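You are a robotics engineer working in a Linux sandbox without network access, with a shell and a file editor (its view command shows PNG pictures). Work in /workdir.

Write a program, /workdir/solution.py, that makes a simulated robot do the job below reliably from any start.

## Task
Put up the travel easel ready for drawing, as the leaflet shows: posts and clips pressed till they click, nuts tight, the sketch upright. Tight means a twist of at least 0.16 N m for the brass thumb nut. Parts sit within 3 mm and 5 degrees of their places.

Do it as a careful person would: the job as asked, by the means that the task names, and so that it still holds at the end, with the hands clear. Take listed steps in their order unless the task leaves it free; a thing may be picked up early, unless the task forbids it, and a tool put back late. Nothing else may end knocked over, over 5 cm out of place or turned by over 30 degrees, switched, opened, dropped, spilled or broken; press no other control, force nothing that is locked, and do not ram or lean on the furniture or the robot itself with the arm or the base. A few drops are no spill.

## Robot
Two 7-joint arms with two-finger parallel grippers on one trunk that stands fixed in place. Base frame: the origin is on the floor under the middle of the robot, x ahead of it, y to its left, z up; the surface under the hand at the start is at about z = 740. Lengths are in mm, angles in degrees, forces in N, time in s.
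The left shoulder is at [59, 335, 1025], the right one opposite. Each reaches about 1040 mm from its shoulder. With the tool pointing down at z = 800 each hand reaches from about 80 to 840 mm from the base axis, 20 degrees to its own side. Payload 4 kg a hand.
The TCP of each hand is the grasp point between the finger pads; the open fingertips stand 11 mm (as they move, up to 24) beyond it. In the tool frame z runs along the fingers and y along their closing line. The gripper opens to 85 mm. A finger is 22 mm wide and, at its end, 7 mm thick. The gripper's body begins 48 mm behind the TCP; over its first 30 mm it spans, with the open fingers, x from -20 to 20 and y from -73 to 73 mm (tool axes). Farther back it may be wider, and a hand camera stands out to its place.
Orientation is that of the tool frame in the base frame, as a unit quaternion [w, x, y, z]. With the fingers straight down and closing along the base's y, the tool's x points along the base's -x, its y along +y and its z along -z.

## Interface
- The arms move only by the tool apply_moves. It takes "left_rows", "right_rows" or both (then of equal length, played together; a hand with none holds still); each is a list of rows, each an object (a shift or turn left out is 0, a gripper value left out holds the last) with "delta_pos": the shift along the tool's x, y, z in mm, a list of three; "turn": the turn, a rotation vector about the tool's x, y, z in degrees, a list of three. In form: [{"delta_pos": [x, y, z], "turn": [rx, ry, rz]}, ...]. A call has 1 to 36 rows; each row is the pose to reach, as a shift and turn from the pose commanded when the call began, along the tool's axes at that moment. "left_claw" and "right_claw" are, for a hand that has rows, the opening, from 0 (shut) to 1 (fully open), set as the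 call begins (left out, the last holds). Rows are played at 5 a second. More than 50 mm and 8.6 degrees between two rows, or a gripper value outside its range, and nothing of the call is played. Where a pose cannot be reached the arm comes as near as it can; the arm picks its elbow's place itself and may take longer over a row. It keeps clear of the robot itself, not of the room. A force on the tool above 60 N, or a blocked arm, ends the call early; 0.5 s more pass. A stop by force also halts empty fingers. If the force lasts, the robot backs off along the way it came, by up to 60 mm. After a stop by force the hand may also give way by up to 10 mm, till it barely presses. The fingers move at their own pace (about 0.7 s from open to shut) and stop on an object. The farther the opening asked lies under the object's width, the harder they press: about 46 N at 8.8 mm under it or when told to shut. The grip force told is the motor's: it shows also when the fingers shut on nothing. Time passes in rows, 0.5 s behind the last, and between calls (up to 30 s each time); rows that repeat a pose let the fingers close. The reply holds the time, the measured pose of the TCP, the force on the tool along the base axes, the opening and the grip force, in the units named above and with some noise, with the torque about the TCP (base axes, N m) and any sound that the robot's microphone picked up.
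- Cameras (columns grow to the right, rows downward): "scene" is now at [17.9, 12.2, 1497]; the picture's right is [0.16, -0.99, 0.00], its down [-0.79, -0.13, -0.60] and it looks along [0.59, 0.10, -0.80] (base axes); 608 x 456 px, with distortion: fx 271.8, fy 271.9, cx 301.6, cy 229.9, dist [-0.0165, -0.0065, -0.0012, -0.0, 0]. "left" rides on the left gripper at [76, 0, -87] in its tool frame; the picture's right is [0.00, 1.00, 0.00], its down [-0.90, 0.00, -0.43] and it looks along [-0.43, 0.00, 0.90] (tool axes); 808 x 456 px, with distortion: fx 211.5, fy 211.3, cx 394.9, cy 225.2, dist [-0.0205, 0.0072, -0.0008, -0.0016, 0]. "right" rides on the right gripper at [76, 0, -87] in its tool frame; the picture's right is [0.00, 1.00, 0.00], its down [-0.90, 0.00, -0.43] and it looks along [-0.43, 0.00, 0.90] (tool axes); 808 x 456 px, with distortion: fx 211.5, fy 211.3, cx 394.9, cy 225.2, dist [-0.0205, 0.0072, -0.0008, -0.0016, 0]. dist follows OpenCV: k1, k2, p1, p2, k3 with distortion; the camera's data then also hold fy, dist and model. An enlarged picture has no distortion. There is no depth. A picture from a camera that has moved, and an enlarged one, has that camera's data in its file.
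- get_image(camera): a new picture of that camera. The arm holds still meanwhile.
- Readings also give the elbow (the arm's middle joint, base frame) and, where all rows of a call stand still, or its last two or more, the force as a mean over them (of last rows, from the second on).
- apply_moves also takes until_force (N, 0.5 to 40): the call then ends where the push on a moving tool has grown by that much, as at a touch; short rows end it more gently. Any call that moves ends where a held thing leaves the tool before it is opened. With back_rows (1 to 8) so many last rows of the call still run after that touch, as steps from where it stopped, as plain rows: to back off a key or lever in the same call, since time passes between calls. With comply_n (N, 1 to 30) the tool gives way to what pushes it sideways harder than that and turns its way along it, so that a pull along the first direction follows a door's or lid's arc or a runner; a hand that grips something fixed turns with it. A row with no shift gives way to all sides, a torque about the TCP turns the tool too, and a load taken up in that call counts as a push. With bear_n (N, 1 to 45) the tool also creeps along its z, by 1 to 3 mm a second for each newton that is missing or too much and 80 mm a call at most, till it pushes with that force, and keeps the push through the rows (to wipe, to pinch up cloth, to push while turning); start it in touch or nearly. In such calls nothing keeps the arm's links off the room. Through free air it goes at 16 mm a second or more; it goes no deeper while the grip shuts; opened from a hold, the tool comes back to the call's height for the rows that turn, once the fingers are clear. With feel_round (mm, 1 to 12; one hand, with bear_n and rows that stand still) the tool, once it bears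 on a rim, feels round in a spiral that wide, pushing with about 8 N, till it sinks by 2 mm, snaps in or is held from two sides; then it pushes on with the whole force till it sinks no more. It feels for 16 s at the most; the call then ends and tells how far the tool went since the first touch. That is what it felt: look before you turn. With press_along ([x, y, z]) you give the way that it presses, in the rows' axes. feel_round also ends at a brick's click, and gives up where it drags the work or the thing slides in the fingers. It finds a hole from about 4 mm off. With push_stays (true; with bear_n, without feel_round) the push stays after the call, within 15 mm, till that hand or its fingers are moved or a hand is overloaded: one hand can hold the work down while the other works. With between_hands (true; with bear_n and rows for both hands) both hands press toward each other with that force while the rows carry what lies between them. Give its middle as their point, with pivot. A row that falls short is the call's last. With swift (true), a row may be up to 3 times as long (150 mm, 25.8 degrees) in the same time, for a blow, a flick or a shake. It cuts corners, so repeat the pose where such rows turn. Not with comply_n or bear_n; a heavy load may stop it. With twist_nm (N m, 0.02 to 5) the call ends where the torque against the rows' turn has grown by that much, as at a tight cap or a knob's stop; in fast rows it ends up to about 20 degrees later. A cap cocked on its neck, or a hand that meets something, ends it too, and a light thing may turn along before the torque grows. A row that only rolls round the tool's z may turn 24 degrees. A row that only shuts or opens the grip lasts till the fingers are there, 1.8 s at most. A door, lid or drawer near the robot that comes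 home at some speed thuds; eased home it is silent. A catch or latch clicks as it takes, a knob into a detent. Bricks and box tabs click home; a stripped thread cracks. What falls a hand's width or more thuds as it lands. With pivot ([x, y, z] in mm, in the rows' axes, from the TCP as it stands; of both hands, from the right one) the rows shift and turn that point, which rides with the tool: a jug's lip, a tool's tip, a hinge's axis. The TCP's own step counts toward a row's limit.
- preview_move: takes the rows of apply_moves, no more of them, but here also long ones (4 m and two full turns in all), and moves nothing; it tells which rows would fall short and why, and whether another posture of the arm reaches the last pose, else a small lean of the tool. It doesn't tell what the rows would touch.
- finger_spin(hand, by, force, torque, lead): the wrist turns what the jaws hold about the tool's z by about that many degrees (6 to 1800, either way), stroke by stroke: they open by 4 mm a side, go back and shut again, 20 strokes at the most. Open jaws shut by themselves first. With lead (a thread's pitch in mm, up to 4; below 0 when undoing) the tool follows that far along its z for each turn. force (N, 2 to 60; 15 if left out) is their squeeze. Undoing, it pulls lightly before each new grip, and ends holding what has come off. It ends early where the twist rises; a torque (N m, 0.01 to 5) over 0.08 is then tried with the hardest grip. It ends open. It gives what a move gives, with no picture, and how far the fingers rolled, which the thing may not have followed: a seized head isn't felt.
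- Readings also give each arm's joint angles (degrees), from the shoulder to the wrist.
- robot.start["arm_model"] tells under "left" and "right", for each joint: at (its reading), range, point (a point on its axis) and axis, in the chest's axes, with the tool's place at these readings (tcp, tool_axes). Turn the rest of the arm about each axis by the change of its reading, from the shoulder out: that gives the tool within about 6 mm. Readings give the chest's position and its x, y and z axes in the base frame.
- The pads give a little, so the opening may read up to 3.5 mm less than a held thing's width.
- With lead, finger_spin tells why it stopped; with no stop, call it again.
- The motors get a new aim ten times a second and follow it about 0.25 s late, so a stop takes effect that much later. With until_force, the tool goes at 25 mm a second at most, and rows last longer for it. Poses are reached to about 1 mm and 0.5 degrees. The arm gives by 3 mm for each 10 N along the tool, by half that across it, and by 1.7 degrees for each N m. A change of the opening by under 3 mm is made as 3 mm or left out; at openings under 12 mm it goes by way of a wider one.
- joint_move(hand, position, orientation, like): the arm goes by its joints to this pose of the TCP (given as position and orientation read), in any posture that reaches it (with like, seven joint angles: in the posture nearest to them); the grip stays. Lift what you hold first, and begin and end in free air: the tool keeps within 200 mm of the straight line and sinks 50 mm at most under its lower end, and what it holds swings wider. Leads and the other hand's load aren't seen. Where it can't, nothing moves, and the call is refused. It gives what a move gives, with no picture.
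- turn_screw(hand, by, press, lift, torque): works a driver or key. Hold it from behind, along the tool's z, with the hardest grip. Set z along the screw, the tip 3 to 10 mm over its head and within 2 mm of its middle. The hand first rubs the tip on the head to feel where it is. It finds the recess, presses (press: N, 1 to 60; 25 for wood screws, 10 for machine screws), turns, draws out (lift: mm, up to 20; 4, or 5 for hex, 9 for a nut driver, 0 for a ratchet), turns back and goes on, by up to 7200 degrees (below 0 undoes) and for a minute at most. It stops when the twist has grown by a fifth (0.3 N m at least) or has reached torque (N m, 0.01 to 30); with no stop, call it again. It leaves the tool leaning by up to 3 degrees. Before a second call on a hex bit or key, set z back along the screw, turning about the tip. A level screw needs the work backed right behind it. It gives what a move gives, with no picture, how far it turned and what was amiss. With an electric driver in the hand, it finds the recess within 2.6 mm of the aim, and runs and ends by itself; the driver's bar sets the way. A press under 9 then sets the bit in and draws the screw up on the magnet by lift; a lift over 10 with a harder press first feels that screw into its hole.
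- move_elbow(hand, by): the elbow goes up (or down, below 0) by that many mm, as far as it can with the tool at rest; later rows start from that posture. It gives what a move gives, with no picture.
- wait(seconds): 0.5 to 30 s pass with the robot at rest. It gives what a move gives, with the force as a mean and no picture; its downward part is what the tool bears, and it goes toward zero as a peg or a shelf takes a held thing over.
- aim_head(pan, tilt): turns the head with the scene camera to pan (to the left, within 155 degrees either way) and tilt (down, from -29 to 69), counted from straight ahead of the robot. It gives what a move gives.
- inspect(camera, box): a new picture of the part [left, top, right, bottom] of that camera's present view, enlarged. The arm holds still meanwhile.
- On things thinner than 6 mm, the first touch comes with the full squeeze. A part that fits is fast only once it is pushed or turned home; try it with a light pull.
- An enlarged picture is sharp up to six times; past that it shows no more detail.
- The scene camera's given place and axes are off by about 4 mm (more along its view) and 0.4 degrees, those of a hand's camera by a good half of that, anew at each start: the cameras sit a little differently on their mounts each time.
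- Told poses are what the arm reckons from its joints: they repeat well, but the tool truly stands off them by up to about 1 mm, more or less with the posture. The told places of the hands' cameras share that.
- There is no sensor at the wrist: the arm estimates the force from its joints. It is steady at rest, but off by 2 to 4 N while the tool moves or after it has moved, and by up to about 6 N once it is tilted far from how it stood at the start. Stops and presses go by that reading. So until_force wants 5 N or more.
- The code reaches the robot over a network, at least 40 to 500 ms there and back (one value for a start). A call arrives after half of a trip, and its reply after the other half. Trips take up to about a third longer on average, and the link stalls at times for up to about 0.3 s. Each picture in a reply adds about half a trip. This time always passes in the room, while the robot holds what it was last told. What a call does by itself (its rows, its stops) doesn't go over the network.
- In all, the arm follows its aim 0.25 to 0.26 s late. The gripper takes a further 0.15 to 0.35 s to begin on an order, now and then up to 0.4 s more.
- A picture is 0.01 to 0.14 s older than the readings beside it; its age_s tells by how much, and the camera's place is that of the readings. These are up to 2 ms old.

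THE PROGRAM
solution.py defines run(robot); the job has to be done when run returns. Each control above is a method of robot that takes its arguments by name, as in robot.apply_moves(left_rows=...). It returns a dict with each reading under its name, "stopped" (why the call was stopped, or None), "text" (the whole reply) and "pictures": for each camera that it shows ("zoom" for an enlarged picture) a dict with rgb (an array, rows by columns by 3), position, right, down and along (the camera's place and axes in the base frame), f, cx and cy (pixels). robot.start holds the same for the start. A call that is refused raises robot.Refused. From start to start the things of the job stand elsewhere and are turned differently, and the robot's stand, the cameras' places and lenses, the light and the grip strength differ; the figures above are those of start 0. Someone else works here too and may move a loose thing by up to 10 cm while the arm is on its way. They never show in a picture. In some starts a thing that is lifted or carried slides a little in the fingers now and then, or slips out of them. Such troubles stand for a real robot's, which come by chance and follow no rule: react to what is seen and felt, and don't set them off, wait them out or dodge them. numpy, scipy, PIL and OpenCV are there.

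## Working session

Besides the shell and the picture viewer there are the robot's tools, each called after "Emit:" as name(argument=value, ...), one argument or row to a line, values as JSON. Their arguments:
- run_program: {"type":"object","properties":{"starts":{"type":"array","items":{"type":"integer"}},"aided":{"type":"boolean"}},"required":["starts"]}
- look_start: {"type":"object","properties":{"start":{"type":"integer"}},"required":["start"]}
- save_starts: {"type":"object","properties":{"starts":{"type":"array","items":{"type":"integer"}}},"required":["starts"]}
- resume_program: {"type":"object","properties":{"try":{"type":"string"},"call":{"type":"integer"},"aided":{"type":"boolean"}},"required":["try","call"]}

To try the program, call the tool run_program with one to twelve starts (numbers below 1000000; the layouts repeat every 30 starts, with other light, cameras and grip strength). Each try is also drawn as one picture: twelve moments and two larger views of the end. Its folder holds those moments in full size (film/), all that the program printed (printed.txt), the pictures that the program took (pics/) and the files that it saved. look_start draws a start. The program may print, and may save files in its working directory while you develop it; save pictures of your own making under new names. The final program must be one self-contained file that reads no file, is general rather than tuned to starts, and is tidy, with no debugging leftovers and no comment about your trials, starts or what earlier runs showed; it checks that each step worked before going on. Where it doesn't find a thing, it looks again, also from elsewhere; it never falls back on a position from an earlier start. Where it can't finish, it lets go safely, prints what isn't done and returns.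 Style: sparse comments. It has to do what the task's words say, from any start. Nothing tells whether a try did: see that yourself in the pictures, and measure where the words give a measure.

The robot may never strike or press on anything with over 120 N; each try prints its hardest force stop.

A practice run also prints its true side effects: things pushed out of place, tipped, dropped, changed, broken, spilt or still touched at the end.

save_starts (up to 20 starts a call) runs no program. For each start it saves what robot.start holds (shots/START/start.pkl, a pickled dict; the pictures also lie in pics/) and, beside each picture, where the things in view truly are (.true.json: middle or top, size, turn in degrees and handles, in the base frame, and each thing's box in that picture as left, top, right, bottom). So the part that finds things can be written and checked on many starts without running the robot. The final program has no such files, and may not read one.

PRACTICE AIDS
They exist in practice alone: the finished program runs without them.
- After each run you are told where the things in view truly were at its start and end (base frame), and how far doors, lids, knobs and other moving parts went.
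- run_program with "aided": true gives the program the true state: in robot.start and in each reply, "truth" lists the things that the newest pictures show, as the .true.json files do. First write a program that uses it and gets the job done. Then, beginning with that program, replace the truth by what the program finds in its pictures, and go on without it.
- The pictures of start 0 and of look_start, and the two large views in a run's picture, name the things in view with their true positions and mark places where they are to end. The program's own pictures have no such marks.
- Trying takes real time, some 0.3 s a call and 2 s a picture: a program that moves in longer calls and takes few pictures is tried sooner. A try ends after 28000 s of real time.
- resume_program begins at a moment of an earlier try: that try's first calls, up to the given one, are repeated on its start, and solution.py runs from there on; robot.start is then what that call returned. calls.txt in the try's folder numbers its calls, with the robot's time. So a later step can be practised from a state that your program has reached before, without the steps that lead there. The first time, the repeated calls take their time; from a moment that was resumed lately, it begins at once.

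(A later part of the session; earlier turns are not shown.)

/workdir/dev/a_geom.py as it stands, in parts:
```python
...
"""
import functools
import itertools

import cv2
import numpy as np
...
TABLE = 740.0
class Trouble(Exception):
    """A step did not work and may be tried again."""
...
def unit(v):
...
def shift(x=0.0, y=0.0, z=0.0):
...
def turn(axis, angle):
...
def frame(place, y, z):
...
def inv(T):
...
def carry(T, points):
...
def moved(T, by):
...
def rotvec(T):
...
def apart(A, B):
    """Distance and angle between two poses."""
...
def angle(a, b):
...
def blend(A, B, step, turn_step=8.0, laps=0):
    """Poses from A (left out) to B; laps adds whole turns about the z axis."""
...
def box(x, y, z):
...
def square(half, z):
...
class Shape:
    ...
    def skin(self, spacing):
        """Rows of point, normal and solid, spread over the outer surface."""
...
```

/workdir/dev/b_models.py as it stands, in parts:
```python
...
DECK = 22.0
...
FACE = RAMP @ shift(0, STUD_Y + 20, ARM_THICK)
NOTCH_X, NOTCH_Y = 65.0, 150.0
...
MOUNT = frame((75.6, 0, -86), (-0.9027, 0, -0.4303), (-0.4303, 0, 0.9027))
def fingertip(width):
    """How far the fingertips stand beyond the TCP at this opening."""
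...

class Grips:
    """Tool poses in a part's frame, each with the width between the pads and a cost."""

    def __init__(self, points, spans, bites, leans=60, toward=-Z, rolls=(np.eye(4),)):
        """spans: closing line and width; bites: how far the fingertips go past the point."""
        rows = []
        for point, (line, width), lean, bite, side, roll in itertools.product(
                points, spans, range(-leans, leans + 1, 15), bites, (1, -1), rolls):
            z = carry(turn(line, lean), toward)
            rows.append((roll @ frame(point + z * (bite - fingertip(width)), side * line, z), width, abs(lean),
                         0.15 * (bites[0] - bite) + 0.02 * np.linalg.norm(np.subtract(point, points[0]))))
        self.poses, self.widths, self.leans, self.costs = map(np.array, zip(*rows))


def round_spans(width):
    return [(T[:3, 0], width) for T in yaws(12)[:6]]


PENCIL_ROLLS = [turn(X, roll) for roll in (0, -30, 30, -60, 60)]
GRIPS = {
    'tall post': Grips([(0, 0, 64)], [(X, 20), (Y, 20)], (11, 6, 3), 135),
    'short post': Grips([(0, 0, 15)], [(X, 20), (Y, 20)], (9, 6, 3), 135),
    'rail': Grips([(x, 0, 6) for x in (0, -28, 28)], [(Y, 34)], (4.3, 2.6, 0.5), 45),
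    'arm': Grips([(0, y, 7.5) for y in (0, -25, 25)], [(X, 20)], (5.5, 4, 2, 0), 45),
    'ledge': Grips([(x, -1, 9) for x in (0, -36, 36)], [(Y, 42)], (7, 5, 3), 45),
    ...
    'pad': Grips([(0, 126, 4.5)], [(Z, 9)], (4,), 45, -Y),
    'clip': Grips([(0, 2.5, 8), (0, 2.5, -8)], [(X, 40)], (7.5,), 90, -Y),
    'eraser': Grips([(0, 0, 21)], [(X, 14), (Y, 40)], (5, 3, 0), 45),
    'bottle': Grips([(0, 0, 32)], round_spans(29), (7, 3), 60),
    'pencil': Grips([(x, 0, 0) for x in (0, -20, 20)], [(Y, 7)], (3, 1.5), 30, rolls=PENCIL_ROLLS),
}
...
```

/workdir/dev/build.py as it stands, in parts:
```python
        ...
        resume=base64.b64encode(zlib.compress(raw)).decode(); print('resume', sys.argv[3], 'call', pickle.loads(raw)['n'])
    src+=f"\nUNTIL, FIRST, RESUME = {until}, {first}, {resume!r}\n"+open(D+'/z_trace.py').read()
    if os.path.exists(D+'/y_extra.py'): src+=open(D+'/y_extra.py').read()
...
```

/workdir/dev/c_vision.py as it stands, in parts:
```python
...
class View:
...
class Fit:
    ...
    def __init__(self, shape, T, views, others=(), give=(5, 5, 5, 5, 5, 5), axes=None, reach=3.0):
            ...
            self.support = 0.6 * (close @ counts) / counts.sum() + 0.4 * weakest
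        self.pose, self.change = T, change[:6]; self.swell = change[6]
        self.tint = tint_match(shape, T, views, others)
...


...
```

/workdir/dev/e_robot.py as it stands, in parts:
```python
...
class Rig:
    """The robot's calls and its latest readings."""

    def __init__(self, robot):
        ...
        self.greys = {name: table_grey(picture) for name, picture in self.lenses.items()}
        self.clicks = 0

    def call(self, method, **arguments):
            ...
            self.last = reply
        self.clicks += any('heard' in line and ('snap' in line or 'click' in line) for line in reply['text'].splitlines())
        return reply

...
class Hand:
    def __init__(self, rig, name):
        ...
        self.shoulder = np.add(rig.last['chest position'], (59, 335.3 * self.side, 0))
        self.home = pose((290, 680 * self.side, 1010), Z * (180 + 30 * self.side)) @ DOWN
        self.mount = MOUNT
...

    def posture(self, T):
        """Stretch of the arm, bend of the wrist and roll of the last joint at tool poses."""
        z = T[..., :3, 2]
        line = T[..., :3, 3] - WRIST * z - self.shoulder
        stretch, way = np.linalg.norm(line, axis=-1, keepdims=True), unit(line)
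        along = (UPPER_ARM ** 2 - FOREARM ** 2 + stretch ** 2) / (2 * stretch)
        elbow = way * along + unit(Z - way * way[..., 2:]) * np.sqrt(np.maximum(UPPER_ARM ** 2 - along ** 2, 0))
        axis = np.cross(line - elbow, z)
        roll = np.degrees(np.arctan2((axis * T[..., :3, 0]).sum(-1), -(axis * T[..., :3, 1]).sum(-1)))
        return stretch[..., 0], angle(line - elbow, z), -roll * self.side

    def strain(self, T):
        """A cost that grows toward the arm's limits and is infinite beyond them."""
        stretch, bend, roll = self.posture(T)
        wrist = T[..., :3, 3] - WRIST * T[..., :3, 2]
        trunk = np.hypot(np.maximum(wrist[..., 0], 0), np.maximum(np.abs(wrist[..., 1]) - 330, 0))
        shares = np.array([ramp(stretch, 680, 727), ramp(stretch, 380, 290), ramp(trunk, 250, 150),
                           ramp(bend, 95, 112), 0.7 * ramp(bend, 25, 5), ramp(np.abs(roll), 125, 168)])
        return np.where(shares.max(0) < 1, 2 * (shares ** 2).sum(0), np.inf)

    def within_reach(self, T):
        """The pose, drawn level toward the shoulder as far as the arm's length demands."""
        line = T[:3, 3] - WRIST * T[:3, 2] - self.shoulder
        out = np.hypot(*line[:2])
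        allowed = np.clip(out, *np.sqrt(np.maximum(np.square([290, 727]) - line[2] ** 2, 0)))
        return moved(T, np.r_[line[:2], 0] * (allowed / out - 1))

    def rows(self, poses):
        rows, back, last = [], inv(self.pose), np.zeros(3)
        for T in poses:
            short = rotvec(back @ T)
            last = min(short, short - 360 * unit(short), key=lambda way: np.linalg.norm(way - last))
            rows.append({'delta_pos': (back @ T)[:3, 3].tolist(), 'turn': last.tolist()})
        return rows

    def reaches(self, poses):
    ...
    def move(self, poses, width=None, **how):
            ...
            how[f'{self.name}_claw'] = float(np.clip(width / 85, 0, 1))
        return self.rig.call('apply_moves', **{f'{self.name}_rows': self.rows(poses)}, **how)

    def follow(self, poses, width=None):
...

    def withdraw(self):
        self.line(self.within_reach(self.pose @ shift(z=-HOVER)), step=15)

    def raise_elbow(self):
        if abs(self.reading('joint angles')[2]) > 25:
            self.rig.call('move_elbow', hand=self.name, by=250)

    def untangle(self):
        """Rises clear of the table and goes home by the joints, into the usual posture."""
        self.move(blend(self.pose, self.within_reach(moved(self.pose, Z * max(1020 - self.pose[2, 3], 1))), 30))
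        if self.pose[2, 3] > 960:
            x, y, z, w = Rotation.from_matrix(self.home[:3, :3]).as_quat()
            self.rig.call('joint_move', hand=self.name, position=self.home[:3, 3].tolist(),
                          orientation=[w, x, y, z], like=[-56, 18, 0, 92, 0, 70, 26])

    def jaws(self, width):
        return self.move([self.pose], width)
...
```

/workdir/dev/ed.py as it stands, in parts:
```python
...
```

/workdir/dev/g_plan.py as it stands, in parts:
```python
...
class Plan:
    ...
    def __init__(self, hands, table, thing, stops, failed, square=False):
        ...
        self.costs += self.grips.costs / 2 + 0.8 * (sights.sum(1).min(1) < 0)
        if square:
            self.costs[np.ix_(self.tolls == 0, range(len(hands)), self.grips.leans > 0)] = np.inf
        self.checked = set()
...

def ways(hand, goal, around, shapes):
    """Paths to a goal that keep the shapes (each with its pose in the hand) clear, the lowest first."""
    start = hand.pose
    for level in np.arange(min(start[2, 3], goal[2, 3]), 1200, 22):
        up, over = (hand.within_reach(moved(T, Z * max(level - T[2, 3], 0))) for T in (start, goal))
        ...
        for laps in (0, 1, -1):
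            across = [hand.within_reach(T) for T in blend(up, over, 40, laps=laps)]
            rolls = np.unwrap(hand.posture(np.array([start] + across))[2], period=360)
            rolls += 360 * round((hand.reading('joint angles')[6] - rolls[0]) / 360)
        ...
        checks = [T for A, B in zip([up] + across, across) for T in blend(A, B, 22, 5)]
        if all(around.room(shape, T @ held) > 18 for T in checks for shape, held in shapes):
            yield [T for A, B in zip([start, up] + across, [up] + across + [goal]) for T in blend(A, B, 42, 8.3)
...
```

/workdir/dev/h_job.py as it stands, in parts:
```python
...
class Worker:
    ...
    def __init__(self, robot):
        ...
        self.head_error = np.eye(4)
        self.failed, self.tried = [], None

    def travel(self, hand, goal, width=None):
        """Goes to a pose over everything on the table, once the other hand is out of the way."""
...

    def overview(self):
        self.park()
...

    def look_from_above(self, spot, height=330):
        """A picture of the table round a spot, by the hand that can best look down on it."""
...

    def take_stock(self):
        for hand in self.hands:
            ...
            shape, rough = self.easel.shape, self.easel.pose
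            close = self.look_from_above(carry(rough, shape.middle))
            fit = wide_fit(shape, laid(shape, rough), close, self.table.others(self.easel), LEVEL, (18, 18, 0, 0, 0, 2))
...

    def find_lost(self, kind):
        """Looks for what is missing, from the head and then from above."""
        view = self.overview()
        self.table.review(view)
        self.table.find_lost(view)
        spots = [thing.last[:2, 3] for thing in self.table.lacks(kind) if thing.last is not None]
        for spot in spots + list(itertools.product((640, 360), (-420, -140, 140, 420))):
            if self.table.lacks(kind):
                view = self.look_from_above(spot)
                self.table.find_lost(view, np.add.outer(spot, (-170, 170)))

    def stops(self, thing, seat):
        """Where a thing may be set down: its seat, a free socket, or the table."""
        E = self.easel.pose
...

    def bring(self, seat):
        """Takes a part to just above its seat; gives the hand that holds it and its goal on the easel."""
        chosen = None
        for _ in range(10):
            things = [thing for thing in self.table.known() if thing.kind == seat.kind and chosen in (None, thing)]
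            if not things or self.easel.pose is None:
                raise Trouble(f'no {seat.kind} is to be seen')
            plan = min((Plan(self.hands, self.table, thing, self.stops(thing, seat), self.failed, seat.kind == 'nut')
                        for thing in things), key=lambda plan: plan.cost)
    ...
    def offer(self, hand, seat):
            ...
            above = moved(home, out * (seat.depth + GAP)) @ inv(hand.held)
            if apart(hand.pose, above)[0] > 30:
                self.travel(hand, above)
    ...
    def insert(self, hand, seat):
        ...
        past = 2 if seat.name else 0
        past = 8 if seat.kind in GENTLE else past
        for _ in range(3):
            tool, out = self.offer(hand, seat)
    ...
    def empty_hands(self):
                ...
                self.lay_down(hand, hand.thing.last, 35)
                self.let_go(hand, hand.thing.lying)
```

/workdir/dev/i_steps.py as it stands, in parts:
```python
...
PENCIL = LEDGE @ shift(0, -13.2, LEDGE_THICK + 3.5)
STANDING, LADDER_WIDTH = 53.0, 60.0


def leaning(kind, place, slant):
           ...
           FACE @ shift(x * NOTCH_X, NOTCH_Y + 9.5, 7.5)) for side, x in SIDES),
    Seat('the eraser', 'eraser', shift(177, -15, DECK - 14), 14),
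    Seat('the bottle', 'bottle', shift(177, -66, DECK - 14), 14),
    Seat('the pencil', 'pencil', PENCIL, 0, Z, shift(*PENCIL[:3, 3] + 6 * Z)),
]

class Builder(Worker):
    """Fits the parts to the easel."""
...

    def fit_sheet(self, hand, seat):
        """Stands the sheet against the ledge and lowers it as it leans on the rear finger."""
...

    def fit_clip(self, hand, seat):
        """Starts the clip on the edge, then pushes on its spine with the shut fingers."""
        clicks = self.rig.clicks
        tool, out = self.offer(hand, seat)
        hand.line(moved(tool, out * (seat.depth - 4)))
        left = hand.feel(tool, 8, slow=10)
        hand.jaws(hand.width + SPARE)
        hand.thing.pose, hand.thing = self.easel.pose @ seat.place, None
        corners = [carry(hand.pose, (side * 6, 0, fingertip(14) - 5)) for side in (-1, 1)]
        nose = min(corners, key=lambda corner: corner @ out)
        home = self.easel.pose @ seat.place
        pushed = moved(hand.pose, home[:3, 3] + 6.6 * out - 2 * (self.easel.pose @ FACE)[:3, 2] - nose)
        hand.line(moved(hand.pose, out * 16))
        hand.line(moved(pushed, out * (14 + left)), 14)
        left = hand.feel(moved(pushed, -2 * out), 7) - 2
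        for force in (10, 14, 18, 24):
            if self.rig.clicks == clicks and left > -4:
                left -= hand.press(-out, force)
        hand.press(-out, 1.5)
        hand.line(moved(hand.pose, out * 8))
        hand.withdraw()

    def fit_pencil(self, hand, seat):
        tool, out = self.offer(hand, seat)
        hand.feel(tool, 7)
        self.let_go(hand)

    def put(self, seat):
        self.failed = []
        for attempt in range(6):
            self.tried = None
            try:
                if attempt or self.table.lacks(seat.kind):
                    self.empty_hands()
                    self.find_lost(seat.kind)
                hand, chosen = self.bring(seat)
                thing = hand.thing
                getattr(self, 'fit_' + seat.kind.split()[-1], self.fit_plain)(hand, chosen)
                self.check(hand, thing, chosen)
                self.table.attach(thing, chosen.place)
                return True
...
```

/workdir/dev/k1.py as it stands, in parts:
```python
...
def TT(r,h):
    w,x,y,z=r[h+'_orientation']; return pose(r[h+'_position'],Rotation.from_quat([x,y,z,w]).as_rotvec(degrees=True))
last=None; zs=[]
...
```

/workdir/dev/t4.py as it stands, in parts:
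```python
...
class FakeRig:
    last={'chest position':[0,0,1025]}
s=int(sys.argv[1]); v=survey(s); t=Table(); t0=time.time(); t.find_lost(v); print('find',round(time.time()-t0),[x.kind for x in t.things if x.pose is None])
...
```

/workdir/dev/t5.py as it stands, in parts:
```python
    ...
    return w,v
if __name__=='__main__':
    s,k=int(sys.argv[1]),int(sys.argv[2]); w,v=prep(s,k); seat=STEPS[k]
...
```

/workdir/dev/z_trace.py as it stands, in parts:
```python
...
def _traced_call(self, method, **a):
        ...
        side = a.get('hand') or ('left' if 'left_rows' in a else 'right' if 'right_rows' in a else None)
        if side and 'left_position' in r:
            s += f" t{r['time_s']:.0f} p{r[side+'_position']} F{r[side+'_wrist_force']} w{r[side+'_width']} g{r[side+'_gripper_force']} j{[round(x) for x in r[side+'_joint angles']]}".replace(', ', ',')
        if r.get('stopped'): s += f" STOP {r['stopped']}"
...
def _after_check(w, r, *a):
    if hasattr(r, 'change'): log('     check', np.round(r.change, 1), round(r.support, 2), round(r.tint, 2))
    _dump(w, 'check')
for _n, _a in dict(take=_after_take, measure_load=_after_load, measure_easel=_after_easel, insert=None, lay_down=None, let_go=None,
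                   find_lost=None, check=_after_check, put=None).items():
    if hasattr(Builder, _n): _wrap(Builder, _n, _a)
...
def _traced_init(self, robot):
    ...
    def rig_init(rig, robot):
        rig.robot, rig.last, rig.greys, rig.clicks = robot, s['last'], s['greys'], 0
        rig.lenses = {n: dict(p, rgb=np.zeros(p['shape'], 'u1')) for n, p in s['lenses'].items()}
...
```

```bash
cd /workdir/dev && cp -r /workdir/dev /tmp/dev_ctx4 && python3 - <<'E'
from ed import *
# --- grips: skews, pencil bites
between('b_models.py','class Grips:','def round_spans','''class Grips:
    """Tool poses in a part's frame, each with the width between the pads and a cost."""

    def __init__(self, points, spans, bites, leans=60, toward=-Z, rolls=(np.eye(4),), skews=()):
        """spans: closing line and width; bites: how far the fingertips go past the point.

        A skewed grip meets the faces at an angle: it only serves to fetch a part that lies far out.
        """
        rows = []
        for point, (line, width), lean, bite, side, roll, skew in itertools.product(
                points, spans, range(-leans, leans + 1, 15), bites, (1, -1), rolls, (0, *skews)):
            T = roll @ frame(point, side * line, carry(turn(line, lean), toward)) @ turn(X, skew)
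            cost = 0.15 * (bites[0] - bite) + 0.02 * np.linalg.norm(np.subtract(point, points[0])) + 0.25 * abs(skew)
            rows.append((T @ shift(z=bite - fingertip(width)), width, abs(lean), abs(skew), cost))
        self.poses, self.widths, self.leans, self.skews, self.costs = map(np.array, zip(*rows))


''')
sub('b_models.py',"""(11, 6, 3), 135),""","""(11, 6, 3), 135, skews=(-15, 15)),""")
sub('b_models.py',"""(9, 6, 3), 135),""","""(9, 6, 3), 135, skews=(-15, 15)),""")
sub('b_models.py',"""(5.5, 4, 2, 0), 45),""","""(5.5, 4, 2, 0), 45, skews=(-12, 12)),""")
sub('b_models.py',"""(7.5,), 90, -Y),""","""(7.5,), 90, -Y, skews=(-12, 12)),""")
sub('b_models.py',"""(3, 1.5), 30, rolls""","""(4.5, 2.2), 30, rolls""")
sub('c_vision.py',"self.pose, self.change = T, change[:6]; self.swell = change[6]","self.pose, self.change = T, change[:6]")

# --- arm
sub('e_robot.py',"""self.home = pose((290, 680 * self.side, 1010), Z * (180 + 30 * self.side)) @ DOWN""",
"""self.home = pose((400, 570 * self.side, 1030), Z * (180 + 9 * self.side)) @ DOWN""")
between('e_robot.py','    def posture(self, T):','    def rows(self','''    def posture(self, T):
        """Stretch of the arm, lean of the upper arm, bend of the wrist and roll of the last joint."""
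        z = T[..., :3, 2]
        line = T[..., :3, 3] - WRIST * z - self.shoulder
        stretch, way = np.linalg.norm(line, axis=-1, keepdims=True), unit(line)
        along = (UPPER_ARM ** 2 - FOREARM ** 2 + stretch ** 2) / (2 * stretch)
        elbow = way * along + unit(Z - way * way[..., 2:]) * np.sqrt(np.maximum(UPPER_ARM ** 2 - along ** 2, 0))
        axis = np.cross(line - elbow, z)
        roll = np.degrees(np.arctan2((axis * T[..., :3, 0]).sum(-1), -(axis * T[..., :3, 1]).sum(-1)))
        return stretch[..., 0], angle(way, Z) - angle(way, elbow), angle(line - elbow, z), -roll * self.side

    def strain(self, T):
        """A cost that grows toward the limits of the arm and of the room, and is infinite beyond them."""
        stretch, lean, bend, roll = self.posture(T)
        wrist = T[..., :3, 3] - WRIST * T[..., :3, 2]
        aside = np.abs(wrist[..., 1])
        trunk = np.hypot(np.maximum(wrist[..., 0], 0), np.maximum(aside - 330, 0))
        shares = np.array([ramp(stretch, 680, 727), ramp(stretch, 380, 290), ramp(trunk, 250, 150), ramp(aside, 610, 690),
                           ramp(lean, 18, 3), ramp(bend, 95, 112), 0.7 * ramp(bend, 25, 5), ramp(np.abs(roll), 120, 165)])
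        return np.where(shares.max(0) < 1, 2 * (shares ** 2).sum(0), np.inf)

    def within_reach(self, T, lean=3):
        """The pose, shifted level till the arm is neither stretched nor its upper half near upright."""
        line = T[:3, 3] - WRIST * T[:3, 2] - self.shoulder
        out, elbow = np.hypot(*line[:2]), carry(turn(Y, lean), Z * UPPER_ARM)
        near, far, beyond = np.sqrt(np.maximum(np.square([290, 727, FOREARM]) - (line[2] - [0, 0, elbow[2]]) ** 2, 0))
        return moved(T, np.r_[line[:2], 0] * (np.clip(out, max(near, elbow[0] + beyond), far) / out - 1))

    @property
    def awkward(self):
        """Whether the arm has drifted far from its usual posture, elbow up."""
        joints = self.reading('joint angles')
        return joints[1] < 3 or abs(joints[2]) > 45 or abs(joints[4]) > 120

''')
sub('e_robot.py',"""        return self.rig.call('apply_moves', **{f'{self.name}_rows': self.rows(poses)}, **how)
""","""        reply = self.rig.call('apply_moves', **{f'{self.name}_rows': self.rows(poses)}, **how)
        if self.thing and 'left the tool' in reply['text']:
            lost, self.thing = self.thing, None
            lost.last = laid(lost.shape, self.pose @ self.held) if lost.lying else lost.last
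            raise Trouble(f'the {lost.kind} slipped out')
        return reply
""")
between('e_robot.py','    def raise_elbow(self):','    def jaws(self','''    def raise_elbow(self):
        if abs(self.reading('joint angles')[2]) > 25:
            self.rig.call('move_elbow', hand=self.name, by=250)

    def untangle(self):
        """Rises clear of the table and goes home by the joints, into the usual posture."""
        self.move(blend(self.pose, self.within_reach(moved(self.pose, Z * max(1030 - self.pose[2, 3], 1))), 30))
        if self.pose[2, 3] > 960:
            x, y, z, w = Rotation.from_matrix(self.home[:3, :3]).as_quat()
            self.rig.call('joint_move', hand=self.name, position=self.home[:3, 3].tolist(),
                          orientation=[w, x, y, z], like=[-35, 20, 0, 88, 0, 72, 26])

''')
sub('g_plan.py',"""            across = [hand.within_reach(T) for T in blend(up, over, 40, laps=laps)]
            rolls = np.unwrap(hand.posture(np.array([start] + across))[2], period=360)""",
"""            across = [hand.within_reach(T, 14) for T in blend(up, over, 40, laps=laps)[:-1]] + [over]
            rolls = np.unwrap(hand.posture(np.array([start] + across))[3], period=360)""")
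sub('g_plan.py',"""        if square:
""","""        self.costs[np.ix_([seat is not None for *_, seat in self.stops], range(len(hands)), self.grips.skews > 0)] = np.inf
        if square:
""")
E
grep -h "left the tool" ../runs/0*/log.txt | sed "s/'//g" | cut -c1-480 | head -5
```

```text
   #200 apply_moves {left_rows: 5} t586 p[426.0,-84.3,802.1] F[0.6,0.9,1.4] w0.0 g29.6 j[42,48,-12,82,12,51,-28] STOP stopped in row 5 (left hand): the held thing left the tool; the commanded pose is now the measured one | stopped in row 5 (left hand): the held thing left the tool; the commanded pose is now the measured one
! take: the left hand stopped short: stopped in row 5 (left hand): the held thing left the tool; the commanded pose is now the measured one
! put: the left hand stopped short: stopped in row 5 (left hand): the held thing left the tool; the commanded pose is now the measured one
<run_path>.Trouble: the left hand stopped short: stopped in row 5 (left hand): the held thing left the tool; the commanded pose is now the measured one
```

```bash
cd /workdir/dev && python3 - <<'E'
from ed import *
between('e_robot.py','    @property\n    def awkward','    def rows(self','''    def drifted(self, limit):
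        """Whether the arm has left its usual posture, with the elbow up, by more than this angle."""
        joints = self.reading('joint angles')
        return joints[1] < 3 or abs(joints[2]) > limit or abs(joints[4]) > 120

''')
between('e_robot.py','    def raise_elbow(self):','    def jaws(self','''    def untangle(self, T):
        """Goes to a pose by the joints, into the usual posture."""
        x, y, z, w = Rotation.from_matrix(T[:3, :3]).as_quat()
        self.rig.call('joint_move', hand=self.name, position=T[:3, 3].tolist(), orientation=[w, x, y, z],
                      like=[-35, 20, 0, 88, 0, 72, 26])

''')
sub('g_plan.py','''def ways(hand, goal, around, shapes):
    """Paths to a goal that keep the shapes (each with its pose in the hand) clear, the lowest first."""
    start = hand.pose
''','''def ways(hand, goal, around, width, floor):
    """Paths to a goal that keep the hand and its load clear and above a floor, the lowest first."""
    start, shapes = hand.pose, [(gripper(round(width)), np.eye(4))]
    if hand.thing:
        shapes.append((hand.thing.shape, hand.held))
''')
sub('g_plan.py','''        if all(around.room(shape, T @ held) > 18 for T in checks for shape, held in shapes):''',
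'''        if all(headroom(shape, T @ held) > floor and around.room(shape, T @ held) > 18
               for T in checks for shape, held in shapes):''')
between('h_job.py','    def travel(self','    def overview(self','''    def glide(self, hand, goal, width=None):
        """Goes to a pose over everything on the table; false if the arm would not follow."""
        around = Surroundings(self.table, hand.thing)
        floor = 180 if self.easel.pose is None else 0
        for path in itertools.islice(ways(hand, goal, around, max(width or 0, hand.width), floor), 0, 5, 2):
            if hand.reaches(path):
                hand.follow(path, width)
                return True
        return False

    def send_home(self, hand):
        home = moved(hand.home, Z * 110) if hand.thing else hand.home
        if not self.glide(hand, home, None if hand.thing else 85):
            hand.line(hand.within_reach(moved(hand.pose, Z * max(home[2, 3] - hand.pose[2, 3], 1))))
            hand.untangle(home)
        elif hand.drifted(25):
            with contextlib.suppress(Trouble):
                hand.untangle(home)

    def travel(self, hand, goal, width=None):
        if not self.glide(hand, goal, width):
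            self.send_home(hand)
            if not self.glide(hand, goal, width):
                raise Trouble(f'the {hand.name} hand has no way there')

    def park(self, but=None):
        for hand in self.hands:
            if apart(hand.pose, hand.home)[0] > 15 and (hand is not but or hand.drifted(50)):
                self.send_home(hand)

''')
sub('a_geom.py','import functools\n','import contextlib\nimport functools\n')
between('h_job.py','    def look_from_above(self','    def take_stock(self','''    def choices(self, tools, width, spare):
        """The tool poses that leave room round the hand, as (cost, hand, pose), the easiest first."""
        around = Surroundings(self.table)
        options = [(cost, hand, T) for hand in self.hands for cost, T in zip(pose_cost(hand, tools, Z), tools)]
        for cost, hand, T in sorted(options, key=lambda option: option[0]):
            if np.isfinite(cost) and around.room(gripper(width), T) > spare:
                yield cost, hand, T

    def reach_for(self, tools, width, spare, hover=HOVER):
        """Takes the hand that suits best to just before one of the tool poses."""
        for _, hand, T in self.choices(np.array(tools), width, spare):
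            self.park(but=hand)
            self.travel(hand, T @ shift(z=-hover), 85)
            return hand, T
        raise Trouble('neither hand reaches there')

    def look_from_above(self, spot, distance=330):
        """A picture of what is round a spot, by the hand that can best look down on it."""
        tools = []
        for yaw, lean in itertools.product(yaws(12), (0, 15, 30, -15, -30, -45)):
            T = yaw @ turn(Y, lean) @ DOWN
            eye = T @ MOUNT
            tools.append(moved(T, spot - eye[:3, 3] - distance * (eye[:3, 2] + 0.15 * eye[:3, 1])))
        hand, _ = self.reach_for([T for T in tools if angle((T @ MOUNT)[:3, 2], -Z) < 45], 85, 25, 0)
        return hand.look(spot + distance * box((-0.45, 0.45), (-0.45, 0.45), (0,)))

''')
sub('h_job.py',"close = self.look_from_above(carry(rough, shape.middle))","close = self.look_from_above(carry(rough, shape.middle * (1, 1, 0)))")
between('h_job.py','    def find_lost(self, kind):','    def stops(self','''    def find_lost(self, kind):
        """Looks for what is missing, from the head and then from above."""
        view = self.overview()
        self.table.review(view)
        self.table.find_lost(view)
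        spots = [carry(thing.last, thing.shape.middle)[:2] for thing in self.table.lacks(kind) if thing.last is not None]
        for spot in spots + list(itertools.product((660, 360), (-420, -140, 140, 420))):
            if self.table.lacks(kind):
                with contextlib.suppress(Trouble):
                    view = self.look_from_above(np.r_[spot, TABLE])
                    self.table.find_lost(view, np.add.outer(spot, (-170, 170)))

''')
sub('h_job.py',"            if apart(hand.pose, above)[0] > 30:","            if max(apart(hand.pose, above)) > 25:")
sub('h_job.py',"        past = 8 if seat.kind in GENTLE else past\n","")
E
python3 - <<'E'
import sys; sys.path.insert(0,'/workdir/dev')
from tools import *
print(MOUNT)
for lean in (0,15,30,-15,-30,-45):
    T=turn(Y,lean)@DOWN; print(lean, angle((T@MOUNT)[:3,2],-Z), (T@MOUNT)[:3,2], T[:3,2], (T@MOUNT)[:3,3])
E
```

```text
[[  0.    -0.9   -0.43  75.6 ]
 [  1.     0.     0.     0.  ]
 [  0.    -0.43   0.9  -86.  ]
 [  0.     0.     0.     1.  ]]
0 25.48625381506569 [ 0.43  0.   -0.9 ] [ 0.  0. -1.] [-75.6   0.   86. ]
15 10.486253815444416 [ 0.18  0.   -0.98] [-0.26  0.   -0.97] [-50.77   0.   102.64]
30 4.513746186626302 [-0.08  0.   -1.  ] [-0.5   0.   -0.87] [-22.47   0.   112.28]
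-15 40.48625381495953 [ 0.65  0.   -0.76] [ 0.26  0.   -0.97] [-95.28   0.    63.5 ]
-30 55.486253814904096 [ 0.82  0.   -0.57] [ 0.5   0.   -0.87] [-108.47    0.     36.68]
-45 70.48625381486592 [ 0.94  0.   -0.33] [ 0.71  0.   -0.71] [-114.27    0.      7.35]
```

```bash
cd /workdir/dev && python3 - <<'E'
from ed import *
sub('h_job.py',"itertools.product(yaws(12), (0, 15, 30, -15, -30, -45))","itertools.product(yaws(12), (15, 30, 45))")
sub('h_job.py',"self.reach_for([T for T in tools if angle((T @ MOUNT)[:3, 2], -Z) < 45], 85, 25, 0)","self.reach_for(tools, 85, 25, 0)")
sub('i_steps.py',"""shift(177, -15, DECK - 14), 14),""","""shift(177, -15, DECK - 12), 12),""")
sub('i_steps.py',"""shift(*PENCIL[:3, 3] + 6 * Z)""","""shift(*PENCIL[:3, 3] + 9 * Z)""")
between('i_steps.py','class Builder(Worker):','    def fit_sheet(self','''def prods(face, depth, leans):
    """Poses of the shut fingers whose side, depth from their tips, lies on a face; its y leads inward."""
    return np.array([face @ turn(Y, side) @ turn(X, lean) @ shift(y=-11) @ turn(Z, yaw) @ DOWN
                     @ shift(z=depth - fingertip(0))
                     for side, lean, yaw in itertools.product((0, -15, 15, -30, 30), leans, (-90, 90))])


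class Builder(Worker):
    """Fits the parts to the easel. A fit_ method lets the part go in its seat, a fasten_ one makes it fast."""

    part, fast = None, False

    def press_home(self, hand, way, forces):
        """Pushes harder and harder till something clicks or gives way."""
        clicks, travel = self.rig.clicks, 0
        for force in forces:
            if self.rig.clicks == clicks and travel < 4 + 0.25 * force:
                travel += hand.press(way, force)
        hand.press(way, 1.5)
        self.fast = self.rig.clicks > clicks

    def tighten(self, hand):
        for _ in range(4):
            reply = self.rig.call('finger_spin', hand=hand.name, by=1800, lead=1, torque=0.22)
            if reply['stopped']:
                break
        self.fast = 'twist' in str(reply['stopped'])

    def fit_plain(self, hand, seat):
        self.insert(hand, seat)
        self.let_go(hand)

    def fit_post(self, hand, seat):
        clicks = self.rig.clicks
        self.insert(hand, seat)
        self.press_home(hand, -Z, (17, 25, 33) if self.rig.clicks == clicks else ())
        self.fast = self.rig.clicks > clicks
        self.let_go(hand)

    def fasten_post(self, seat):
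        """Presses on the post's peg with the shut fingers."""
        home = self.easel.pose @ seat.place
        peg = shift(*carry(home, max(self.part.shape.corners, key=lambda corner: corner[2])))
        tools = [peg @ yaw @ turn(Y, lean) @ DOWN @ shift(z=-fingertip(0) - 3) for yaw in yaws(12) for lean in (0, -12, 12)]
        hand, T = self.reach_for(tools, 0, 1)
        hand.line(T @ shift(z=-10), 0)
        hand.feel(moved(T, -6 * Z), 7)
        self.press_home(hand, -Z, (25, 35, 45))
        hand.withdraw(85)
        return hand

    def fit_nut(self, hand, seat):
        self.insert(hand, seat)
        self.tighten(hand)
        self.let_go(hand)

    def fasten_nut(self, seat):
        grips = GRIPS['nut']
        width = grips.widths[0] + SPARE
        place = self.easel.pose @ seat.place
        rise = np.clip(carry(inv(place), self.part.pose[:3, 3])[2], 1, 7)
        tools = [place @ shift(z=rise) @ grip for grip in grips.poses[(grips.leans == 0) & (grips.costs < 0.5)]]
        hand, T = self.reach_for(tools, round(width), -99)
        hand.line(T @ shift(z=-25), width)
        hand.feel(T, 9)
        self.tighten(hand)
        hand.withdraw(width)
        return hand

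''')
between('i_steps.py','    def fit_clip(self',None,'''    def fit_clip(self, hand, seat):
        tool, out = self.offer(hand, seat)
        hand.line(moved(tool, out * (seat.depth - 4)))
        hand.feel(tool, 8, slow=10)
        self.let_go(hand)

    def fasten_clip(self, seat):
        """One hand pushes on the clip's spine while the other stands against the ledge below it."""
        E, x = self.easel.pose, seat.place[0, 3]
        out = E[:3, :3] @ seat.out
        spine = E @ FACE @ shift(x, NOTCH_Y + 1.6, 5.5) @ turn(Z, 180)
        pushes = list(self.choices(prods(spine @ shift(y=-12), 5, (0, 15, 30)), 0, 1))
        stands = list(self.choices(prods(E @ LEDGE @ shift(x, -23.5, 25), 16, (0, -12, -25)), 0, 0))
        pairs = [(a + b + 3 * ramp(gap(gripper(0), A, carry(B, gripper(0).skin(20)[:, :3])), 40, 15), first, A, second, B)
                 for (a, first, A), (b, second, B) in itertools.product(pushes, stands) if first is not second]
        if not pairs:
            raise Trouble('the hands cannot both reach the easel')
        _, pusher, push, holder, stand = min(pairs, key=lambda pair: pair[0])
        self.park(but=pusher)
        self.travel(pusher, moved(push, out * 6) @ shift(z=-35), 0)
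        self.travel(holder, moved(stand, -out * 6) @ shift(z=-35), 0)
        holder.line(moved(stand, -out * 6), step=10)
        holder.line(stand)
        pusher.line(moved(push, out * 6), step=10)
        pusher.feel(moved(push, -out * 14), 7)
        self.press_home(pusher, -out, (14, 22, 30, 38, 45))
        for hand, away in ((pusher, out), (holder, -out)):
            hand.line(moved(hand.pose, away * 8))
            hand.withdraw()
        self.park(but=pusher)
        pusher.jaws(85)
        return pusher

    def fit_pencil(self, hand, seat):
        tool, out = self.offer(hand, seat)
        hand.feel(tool, 7)
        self.let_go(hand)

    def check(self, seat, hand=None):
        """Looks at the part in its seat; gives how far it is off, in mm or in steps of 1.6 degrees."""
        thing = self.part
        thing.pose, thing.lying = self.easel.pose @ seat.place, False
        middle = carry(thing.pose, thing.shape.middle)
        view = hand.look(thing.corners(30)) if hand else self.look_from_above(middle, 180 + thing.shape.radius)
        self.measure_easel(view, middle)
        home, others = self.easel.pose @ seat.place, self.table.others(thing)
        axes, give = home @ shift(*thing.shape.middle), (2, 2, 2, 1.5, 1.5, 1.5)
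        fit = Fit(thing.shape, home, [view], others, give, axes)
        if not fit.good:
            fit = wide_fit(thing.shape, home, view, others, give, (9, 9, 7, 0, 0, 6), axes)
        if not fit.good:
            self.table.forget(thing)
            return np.inf
        thing.pose = fit.pose
        off, ray = carry(fit.pose, thing.shape.middle) - axes[:3, 3], unit(axes[:3, 3] - view.place[:3, 3])
        return max(np.linalg.norm(off - 0.5 * ray * (off @ ray)), apart(home, fit.pose)[1] / 1.6)

    def attempt(self, seat, again):
        """Goes on with a step from where it stands."""
        kind, hand, off = seat.kind.split()[-1], None, np.inf
        fasten = getattr(self, 'fasten_' + kind, None)
        near = 9 if fasten else 2.7
        if again:
            self.empty_hands()
        if self.part and self.easel.pose is not None:
            off = self.check(seat)
        if off > near:
            if again or self.table.lacks(seat.kind):
                self.find_lost(seat.kind)
            if self.part and self.part.pose is None and np.isnan(off):
                raise Trouble('the easel was moved')
            hand, chosen = self.bring(seat, self.part if self.part and self.part.pose is not None else None)
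            self.part, self.fast = hand.thing, False
            getattr(self, 'fit_' + kind, self.fit_plain)(hand, chosen)
            off = self.check(seat, hand)
        if fasten and off < near and not (self.fast and off < 2.7):
            off = self.check(seat, fasten(seat))
        if off > 2.7 or fasten and not self.fast:
            raise Trouble(f'it is not {"fast" if off < near else "in its place"}')
        self.table.attach(self.part, seat.place)

    def put(self, seat):
        """Does one step of the leaflet; false if it could not be done."""
        self.part, self.failed = None, []
        for again in range(8):
            self.tried = None
            try:
                self.attempt(seat, again)
                return True
            except Trouble as trouble:
                print(f'{seat.name}: {trouble}')
                self.failed += [self.tried] if self.tried else []
        return False


def run(robot):
    builder = Builder(robot)
    with contextlib.suppress(Trouble):
        builder.take_stock()
    done = list(itertools.takewhile(builder.put, STEPS))
    for tidy in (builder.empty_hands, builder.park):
        with contextlib.suppress(Trouble):
            tidy()
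    missing = ', '.join(seat.name for seat in STEPS[len(done):])
    print(f'Not done: {missing}.' if missing else 'The easel is ready.')
''')
sub('e_robot.py','''    def withdraw(self):
        self.line(self.within_reach(self.pose @ shift(z=-HOVER)), step=15)
''','''    def withdraw(self):
        self.line(self.within_reach(self.pose @ shift(z=-HOVER)), step=15)
''')
E
```

```text
(no output)
```

```bash
cd /workdir/dev && python3 - <<'E'
from ed import *
sub('e_robot.py',"""        self.clicks += any('heard' in line and ('snap' in line or 'click' in line) for line in reply['text'].splitlines())
""","""        self.catches += bool(re.search(r'heard.*(snap|click)|rose to the torque', reply['text']))
""")
sub('e_robot.py',"        self.clicks = 0\n","        self.catches = 0\n")
sub('e_robot.py','''"""The robot's calls and its latest readings."""''','''"""The robot's calls and its latest readings. Catches are clicks heard and nuts come tight."""''')
sub('a_geom.py','import itertools\n','import itertools\nimport re\n')
sub('z_trace.py',"rig.greys, rig.clicks = robot","rig.greys, rig.catches = robot")
sub('z_trace.py',"""    if hasattr(r, 'change'): log('     check', np.round(r.change, 1), round(r.support, 2), round(r.tint, 2))
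""","""    f = _L['fits'][-1]; log('     check', a[0].name, 'off', round(float(r), 1), np.round(f.change, 1), round(f.support, 2), round(f.tint, 2))
""")
sub('z_trace.py',"find_lost=None, check=_after_check, put=None)","find_lost=None, check=_after_check, put=None, fasten_clip=None, fasten_nut=None, fasten_post=None, send_home=None)")
sub('h_job.py',"        self.failed, self.tried = [], None\n","        self.part, self.failed, self.tried = None, [], None\n")
sub('h_job.py',"""        around = Surroundings(self.table)
        options = [(cost""","""        around = Surroundings(self.table, self.part)
        options = [(cost""")
sub('h_job.py',"""                    self.table.find_lost(view, np.add.outer(spot, (-170, 170)))
""","""                    self.table.find_lost(view, np.add.outer(spot, (-170, 170)))
        for thing in self.table.lacks(kind):
            raise Trouble(f'the {thing.kind} is not to be seen')
""")
sub('h_job.py',"    def find_lost(self, kind):","    def find_lost(self, kind=None):")
sub('h_job.py','''    def bring(self, seat):
        """Takes a part to just above its seat; gives the hand that holds it and its goal on the easel."""
        chosen = None
        for _ in range(10):
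            things = [thing for thing in self.table.known() if thing.kind == seat.kind and chosen in (None, thing)]
            if not things or self.easel.pose is None:
                raise Trouble(f'no {seat.kind} is to be seen')
''','''    def bring(self, seat, chosen=None):
        """Takes a part in a grip that suits its seat; gives the hand and the seat, turned to suit the grip."""
        for _ in range(10):
            things = [thing for thing in self.table.known() if thing.kind == seat.kind and chosen in (None, thing)]
''')
sub('h_job.py',"""                self.let_go(hand, hand.thing.lying)
""","""                self.let_go(hand, hand.thing.lying)
                self.part = None
""")
between('i_steps.py','    part, fast = None, False','    def fit_nut(self','''    catches = 0

    @property
    def fast(self):
        return self.rig.catches > self.catches

    def press_home(self, hand, way, forces):
        """Pushes harder and harder till the part clicks or something gives way."""
        travel = 0
        for force in forces:
            if not self.fast and travel < 4 + 0.25 * force:
                travel += hand.press(way, force)
        hand.press(way, 1.5)

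    def tighten(self, hand):
        for _ in range(4):
            if self.rig.call('finger_spin', hand=hand.name, by=1800, lead=1, torque=0.22)['stopped']:
                break

    def fit_plain(self, hand, seat):
        self.insert(hand, seat)
        self.let_go(hand)

    def fit_post(self, hand, seat):
        self.insert(hand, seat)
        self.press_home(hand, -Z, (17, 24, 30))
        self.let_go(hand)

    def fasten_post(self, seat):
        """Presses on the post's peg with the shut fingers."""
        home = self.easel.pose @ seat.place
        peg = shift(*carry(home, max(self.part.shape.corners, key=lambda corner: corner[2])))
        hand, T = self.reach_for([peg @ yaw @ turn(Y, lean) @ DOWN @ shift(z=-fingertip(0))
                                  for yaw in yaws(12) for lean in (0, -12, 12)], 0, 1)
        hand.line(moved(T, 15 * Z), 0)
        hand.feel(moved(T, -3 * Z), 7)
        self.press_home(hand, -Z, (25, 35, 45))
        hand.withdraw()
        hand.jaws(85)
        return hand

''')
between('i_steps.py','    def fasten_nut(self','    def fit_sheet(self','''    def fasten_nut(self, seat):
        """Grips the nut where it stands on its stud and turns it on."""
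        grips, home = GRIPS['nut'], self.easel.pose @ seat.place
        width = round(grips.widths[0] + SPARE)
        nut = home @ shift(z=np.clip(carry(inv(home), self.part.pose[:3, 3])[2], 0, 7))
        hand, T = self.reach_for(nut @ grips.poses[grips.leans == 0], width, 1.5)
        hand.line(T @ shift(z=-25), width)
        hand.feel(T, 9)
        self.tighten(hand)
        hand.withdraw()
        return hand

''')
between('i_steps.py','    def attempt(self','    def put(self','''    def attempt(self, seat, again):
        """Goes on with a step from where it stands."""
        kind = seat.kind.split()[-1]
        fit, fasten = getattr(self, 'fit_' + kind, self.fit_plain), getattr(self, 'fasten_' + kind, None)
        self.empty_hands()
        if self.easel.pose is None:
            self.find_lost()
        off = self.check(seat) if self.part else np.inf
        if off > (STARTED if fasten else IN_PLACE):
            self.part = self.part if np.isfinite(off) else None
            if again and not self.part or self.table.lacks(seat.kind):
                self.find_lost(seat.kind)
            hand, chosen = self.bring(seat, self.part)
            self.part, self.catches = hand.thing, self.rig.catches
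            fit(hand, chosen)
            off = 0 if fasten and not self.fast else self.check(seat, hand)
        if fasten and off < STARTED and (off > IN_PLACE or not self.fast):
            off = self.check(seat, fasten(seat))
        if off > IN_PLACE or fasten and not self.fast:
            raise Trouble('it is not in its place' if off > IN_PLACE else 'it is not fast')
        self.table.attach(self.part, seat.place)

''')
sub('i_steps.py',"STANDING, LADDER_WIDTH = 53.0, 60.0\n","STANDING, LADDER_WIDTH = 53.0, 60.0\nSTARTED, IN_PLACE = 12.0, 2.7\n")
E
python3 build.py dev 14 020_start0 12
```

```text
resume 020_start0 call 261
1917 lines
```

```bash
cd /workdir/dev && cat > dry.py <<'E'
"""dry.py run_dir... : kinematic dry run of the job from a saved state0 (perfect vision, min-norm IK)."""
import sys, time, pickle, numpy as np
exec(open('/workdir/dev/tools.py').read())
AM=pickle.load(open('/workdir/shots/0/start.pkl','rb'))['arm_model']
class Arm:
    def __init__(s,n):
        m=AM[n]; s.at,s.ax,s.pt,s.rg=(np.array(m[k],float) for k in ('at','axis','point','range'))
        s.T0=np.eye(4); s.T0[:3,:3]=np.array(m['tool_axes']).T; s.T0[:3,3]=m['tcp']; s.T0=frame(s.T0[:3,3],s.T0[:3,1],s.T0[:3,2]); s.q=s.at.copy(); s.w=85.
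    def fk(s,q):
        R=Rotation.from_rotvec(unit(s.ax)*(q-s.at)[:,None],degrees=True).as_matrix(); M=shift(z=1024.6); A=[];P=[]
        for r,a,p in zip(R,s.ax,s.pt):
            A.append(M[:3,:3]@a); P.append(carry(M,p)); S=np.eye(4); S[:3,:3]=r; S[:3,3]=p-r@p; M=M@S
        T=M@s.T0; A=np.array(A); return T,np.vstack([np.cross(A,T[:3,3]-np.array(P)).T/400,A.T])
    def ik(s,q,G,n=12):
        for _ in range(n):
            T,J=s.fk(q); e=np.r_[(G-T)[:3,3]/400,np.radians(rotvec(G@inv(T)))]
            if np.abs(e).max()<5e-4: break
            free=np.ones(7)
            for _ in range(2):
                Jf=J*free; d=np.degrees(Jf.T@np.linalg.solve(Jf@Jf.T+1e-4*np.eye(6),e)); d*=min(1,10/np.abs(d).max())
                bad=(q+d<s.rg[:,0])|(q+d>s.rg[:,1])
                if not bad.any(): break
                free[bad]=0
            q=np.clip(q+d,*s.rg.T)
        return q,max(apart(s.fk(q)[0],G))
    def play(s,rows):
        T=s.fk(s.q)[0]; q=s.q; worst=0; Q=[]
        for r in rows:
            q,e=s.ik(q,T@pose(r['delta_pos'],r['turn'])); worst=max(worst,e); Q.append(q)
        return q,worst,np.array(Q)
class Fake:
    class Refused(Exception): pass
    def __init__(s): s.arms={n:Arm(n) for n in ('left','right')}; s.n=0; s.ext=np.zeros(7); s.minj2=99; s.jm=0; s.short=0
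    def reply(s,text='',stopped=None):
        r={'text':text,'stopped':stopped,'chest position':[0,0,1024.6]}
        for n,a in s.arms.items():
            T=a.fk(a.q)[0]; x,y,z,w=Rotation.from_matrix(T[:3,:3]).as_quat()
            r.update({n+'_position':T[:3,3],n+'_orientation':[w,x,y,z],n+'_width':a.w,n+'_wrist_force':[0,0,0],n+'_joint angles':a.q})
        return r
    def preview_move(s,**k):
        (n,rows),=k.items(); e=s.arms[n[:-5]].play(rows)[1]; s.short+=e>3
        return {'text':'short' if e>3 else ''}
    def apply_moves(s,**k):
        s.n+=1; n='left' if 'left_rows' in k else 'right'; a=s.arms[n]; rows=k[n+'_rows']
        assert 1<=len(rows)<=36,len(rows)
        P=[np.eye(4)]+[pose(r['delta_pos'],r['turn']) for r in rows]
        for A,B in zip(P,P[1:]): d,t=apart(A,B); assert d<50 and t<8.6,(d,t)
        a.q,e,Q=a.play(rows); s.ext=np.maximum(s.ext,np.abs(Q).max(0)); s.minj2=min(s.minj2,Q[:,1].min())
        if n+'_claw' in k:
            w=85*k[n+'_claw']; a.w=s.between if w<s.between<a.w+1 else w
        return s.reply('heard: snap' if k.get('bear_n',0)>20 else '')
    between=-1
    def finger_spin(s,**k): s.arms[k['hand']].w=34; return s.reply('rose to the torque','twist')
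    def aim_head(s,**k): return s.reply()
    def joint_move(s,hand,position,orientation,like):
        w,x,y,z=orientation; a=s.arms[hand]; s.jm+=1
        a.q=a.ik(np.array(like,float),pose(position,Rotation.from_quat([x,y,z,w]).as_rotvec(degrees=True)),60)[0]; return s.reply()
class Fit:
    def __init__(s,shape,T,*a,**k): s.pose,s.good,s.support,s.score=T,True,1,1
def best_fit(kind,shape,T,*a,**k): return Fit(shape,T)
class V: place=shift(0,0,1500)
Hand.look=lambda s,p:V
Worker.overview=lambda s:(s.park(),V)[1]
Table.review=lambda s,v:None
def _fl(s,v,*a):
    for t in s.things:
        if t.pose is None and t.last is not None: t.pose=t.last
Table.find_lost=_fl
_take=Worker.take
def take(s,hand,thing,grip,width):
    s.rig.robot.between=width; s.legs+=1
    try: return _take(s,hand,thing,grip,width)
    finally: s.rig.robot.between=-1
Worker.take=take
_plan=Plan.__init__
def plan(s,*a,**k): _plan(s,*a,**k); PL.append(s)
Plan.__init__=plan
def dry(state,name,first=0,verbose=False,edit=None):
    global PL
    w=worker(state); f=Fake(); w.rig.robot=f; w.rig.catches=0; w.part=None; w.tried=None
    if edit: edit(w)
    for h in w.hands: h.untangle(h.home)
    f.jm=0; out=[]; t0=time.time()
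    miss=[t.kind for t in w.table.things if t.pose is None]
    for seat in STEPS[first:]:
        w.legs=0; PL=[]; ok=w.put(seat)
        c=[p.cost for p in PL[:len([t for t in w.table.things if t.kind==seat.kind])+ok]]
        out.append(f"{min(c or [-1]):.0f}"+"'"*(w.legs-1)+('' if ok else 'X'))
        if verbose: print(seat.name,ok,w.legs,[h.reading('joint angles').round() for h in w.hands])
        if not ok: break
    print(name,' '.join(out),'| j',f.ext.round().astype(int),'minJ2',round(f.minj2),'jm',f.jm,'short',f.short,f'{time.time()-t0:.0f}s',miss or '',flush=True)
if __name__=='__main__':
    for r in sys.argv[1:]: dry(pickle.load(open(f'/workdir/runs/{r}/state0.pkl','rb')),r)
E
python3 dry.py 020_start0 020_start11 020_start24 2>&1 | tail -30
```

```text
020_start0 1 0 3 4 1 1 0 4 1 0 3 1 7' 7' 0 0 0 | j [ 75  83  67 123  98 104 130] minJ2 9 jm 3 short 0 18s 
020_start11 1 0 8' 14' 1 0 0 1 0 0 2 0 5' 6' 0 1 0 | j [ 83  98  83 123 147  98 129] minJ2 9 jm 5 short 0 18s 
020_start24 0 0 5 10'' 1 0 0 2 1 1 2 0 1 6' 0 0 0 | j [ 74  85  62 124  65 106 115] minJ2 13 jm 2 short 0 16s 
```

```bash
cd /workdir/dev && python3 build.py dev
```

```text
1917 lines
```

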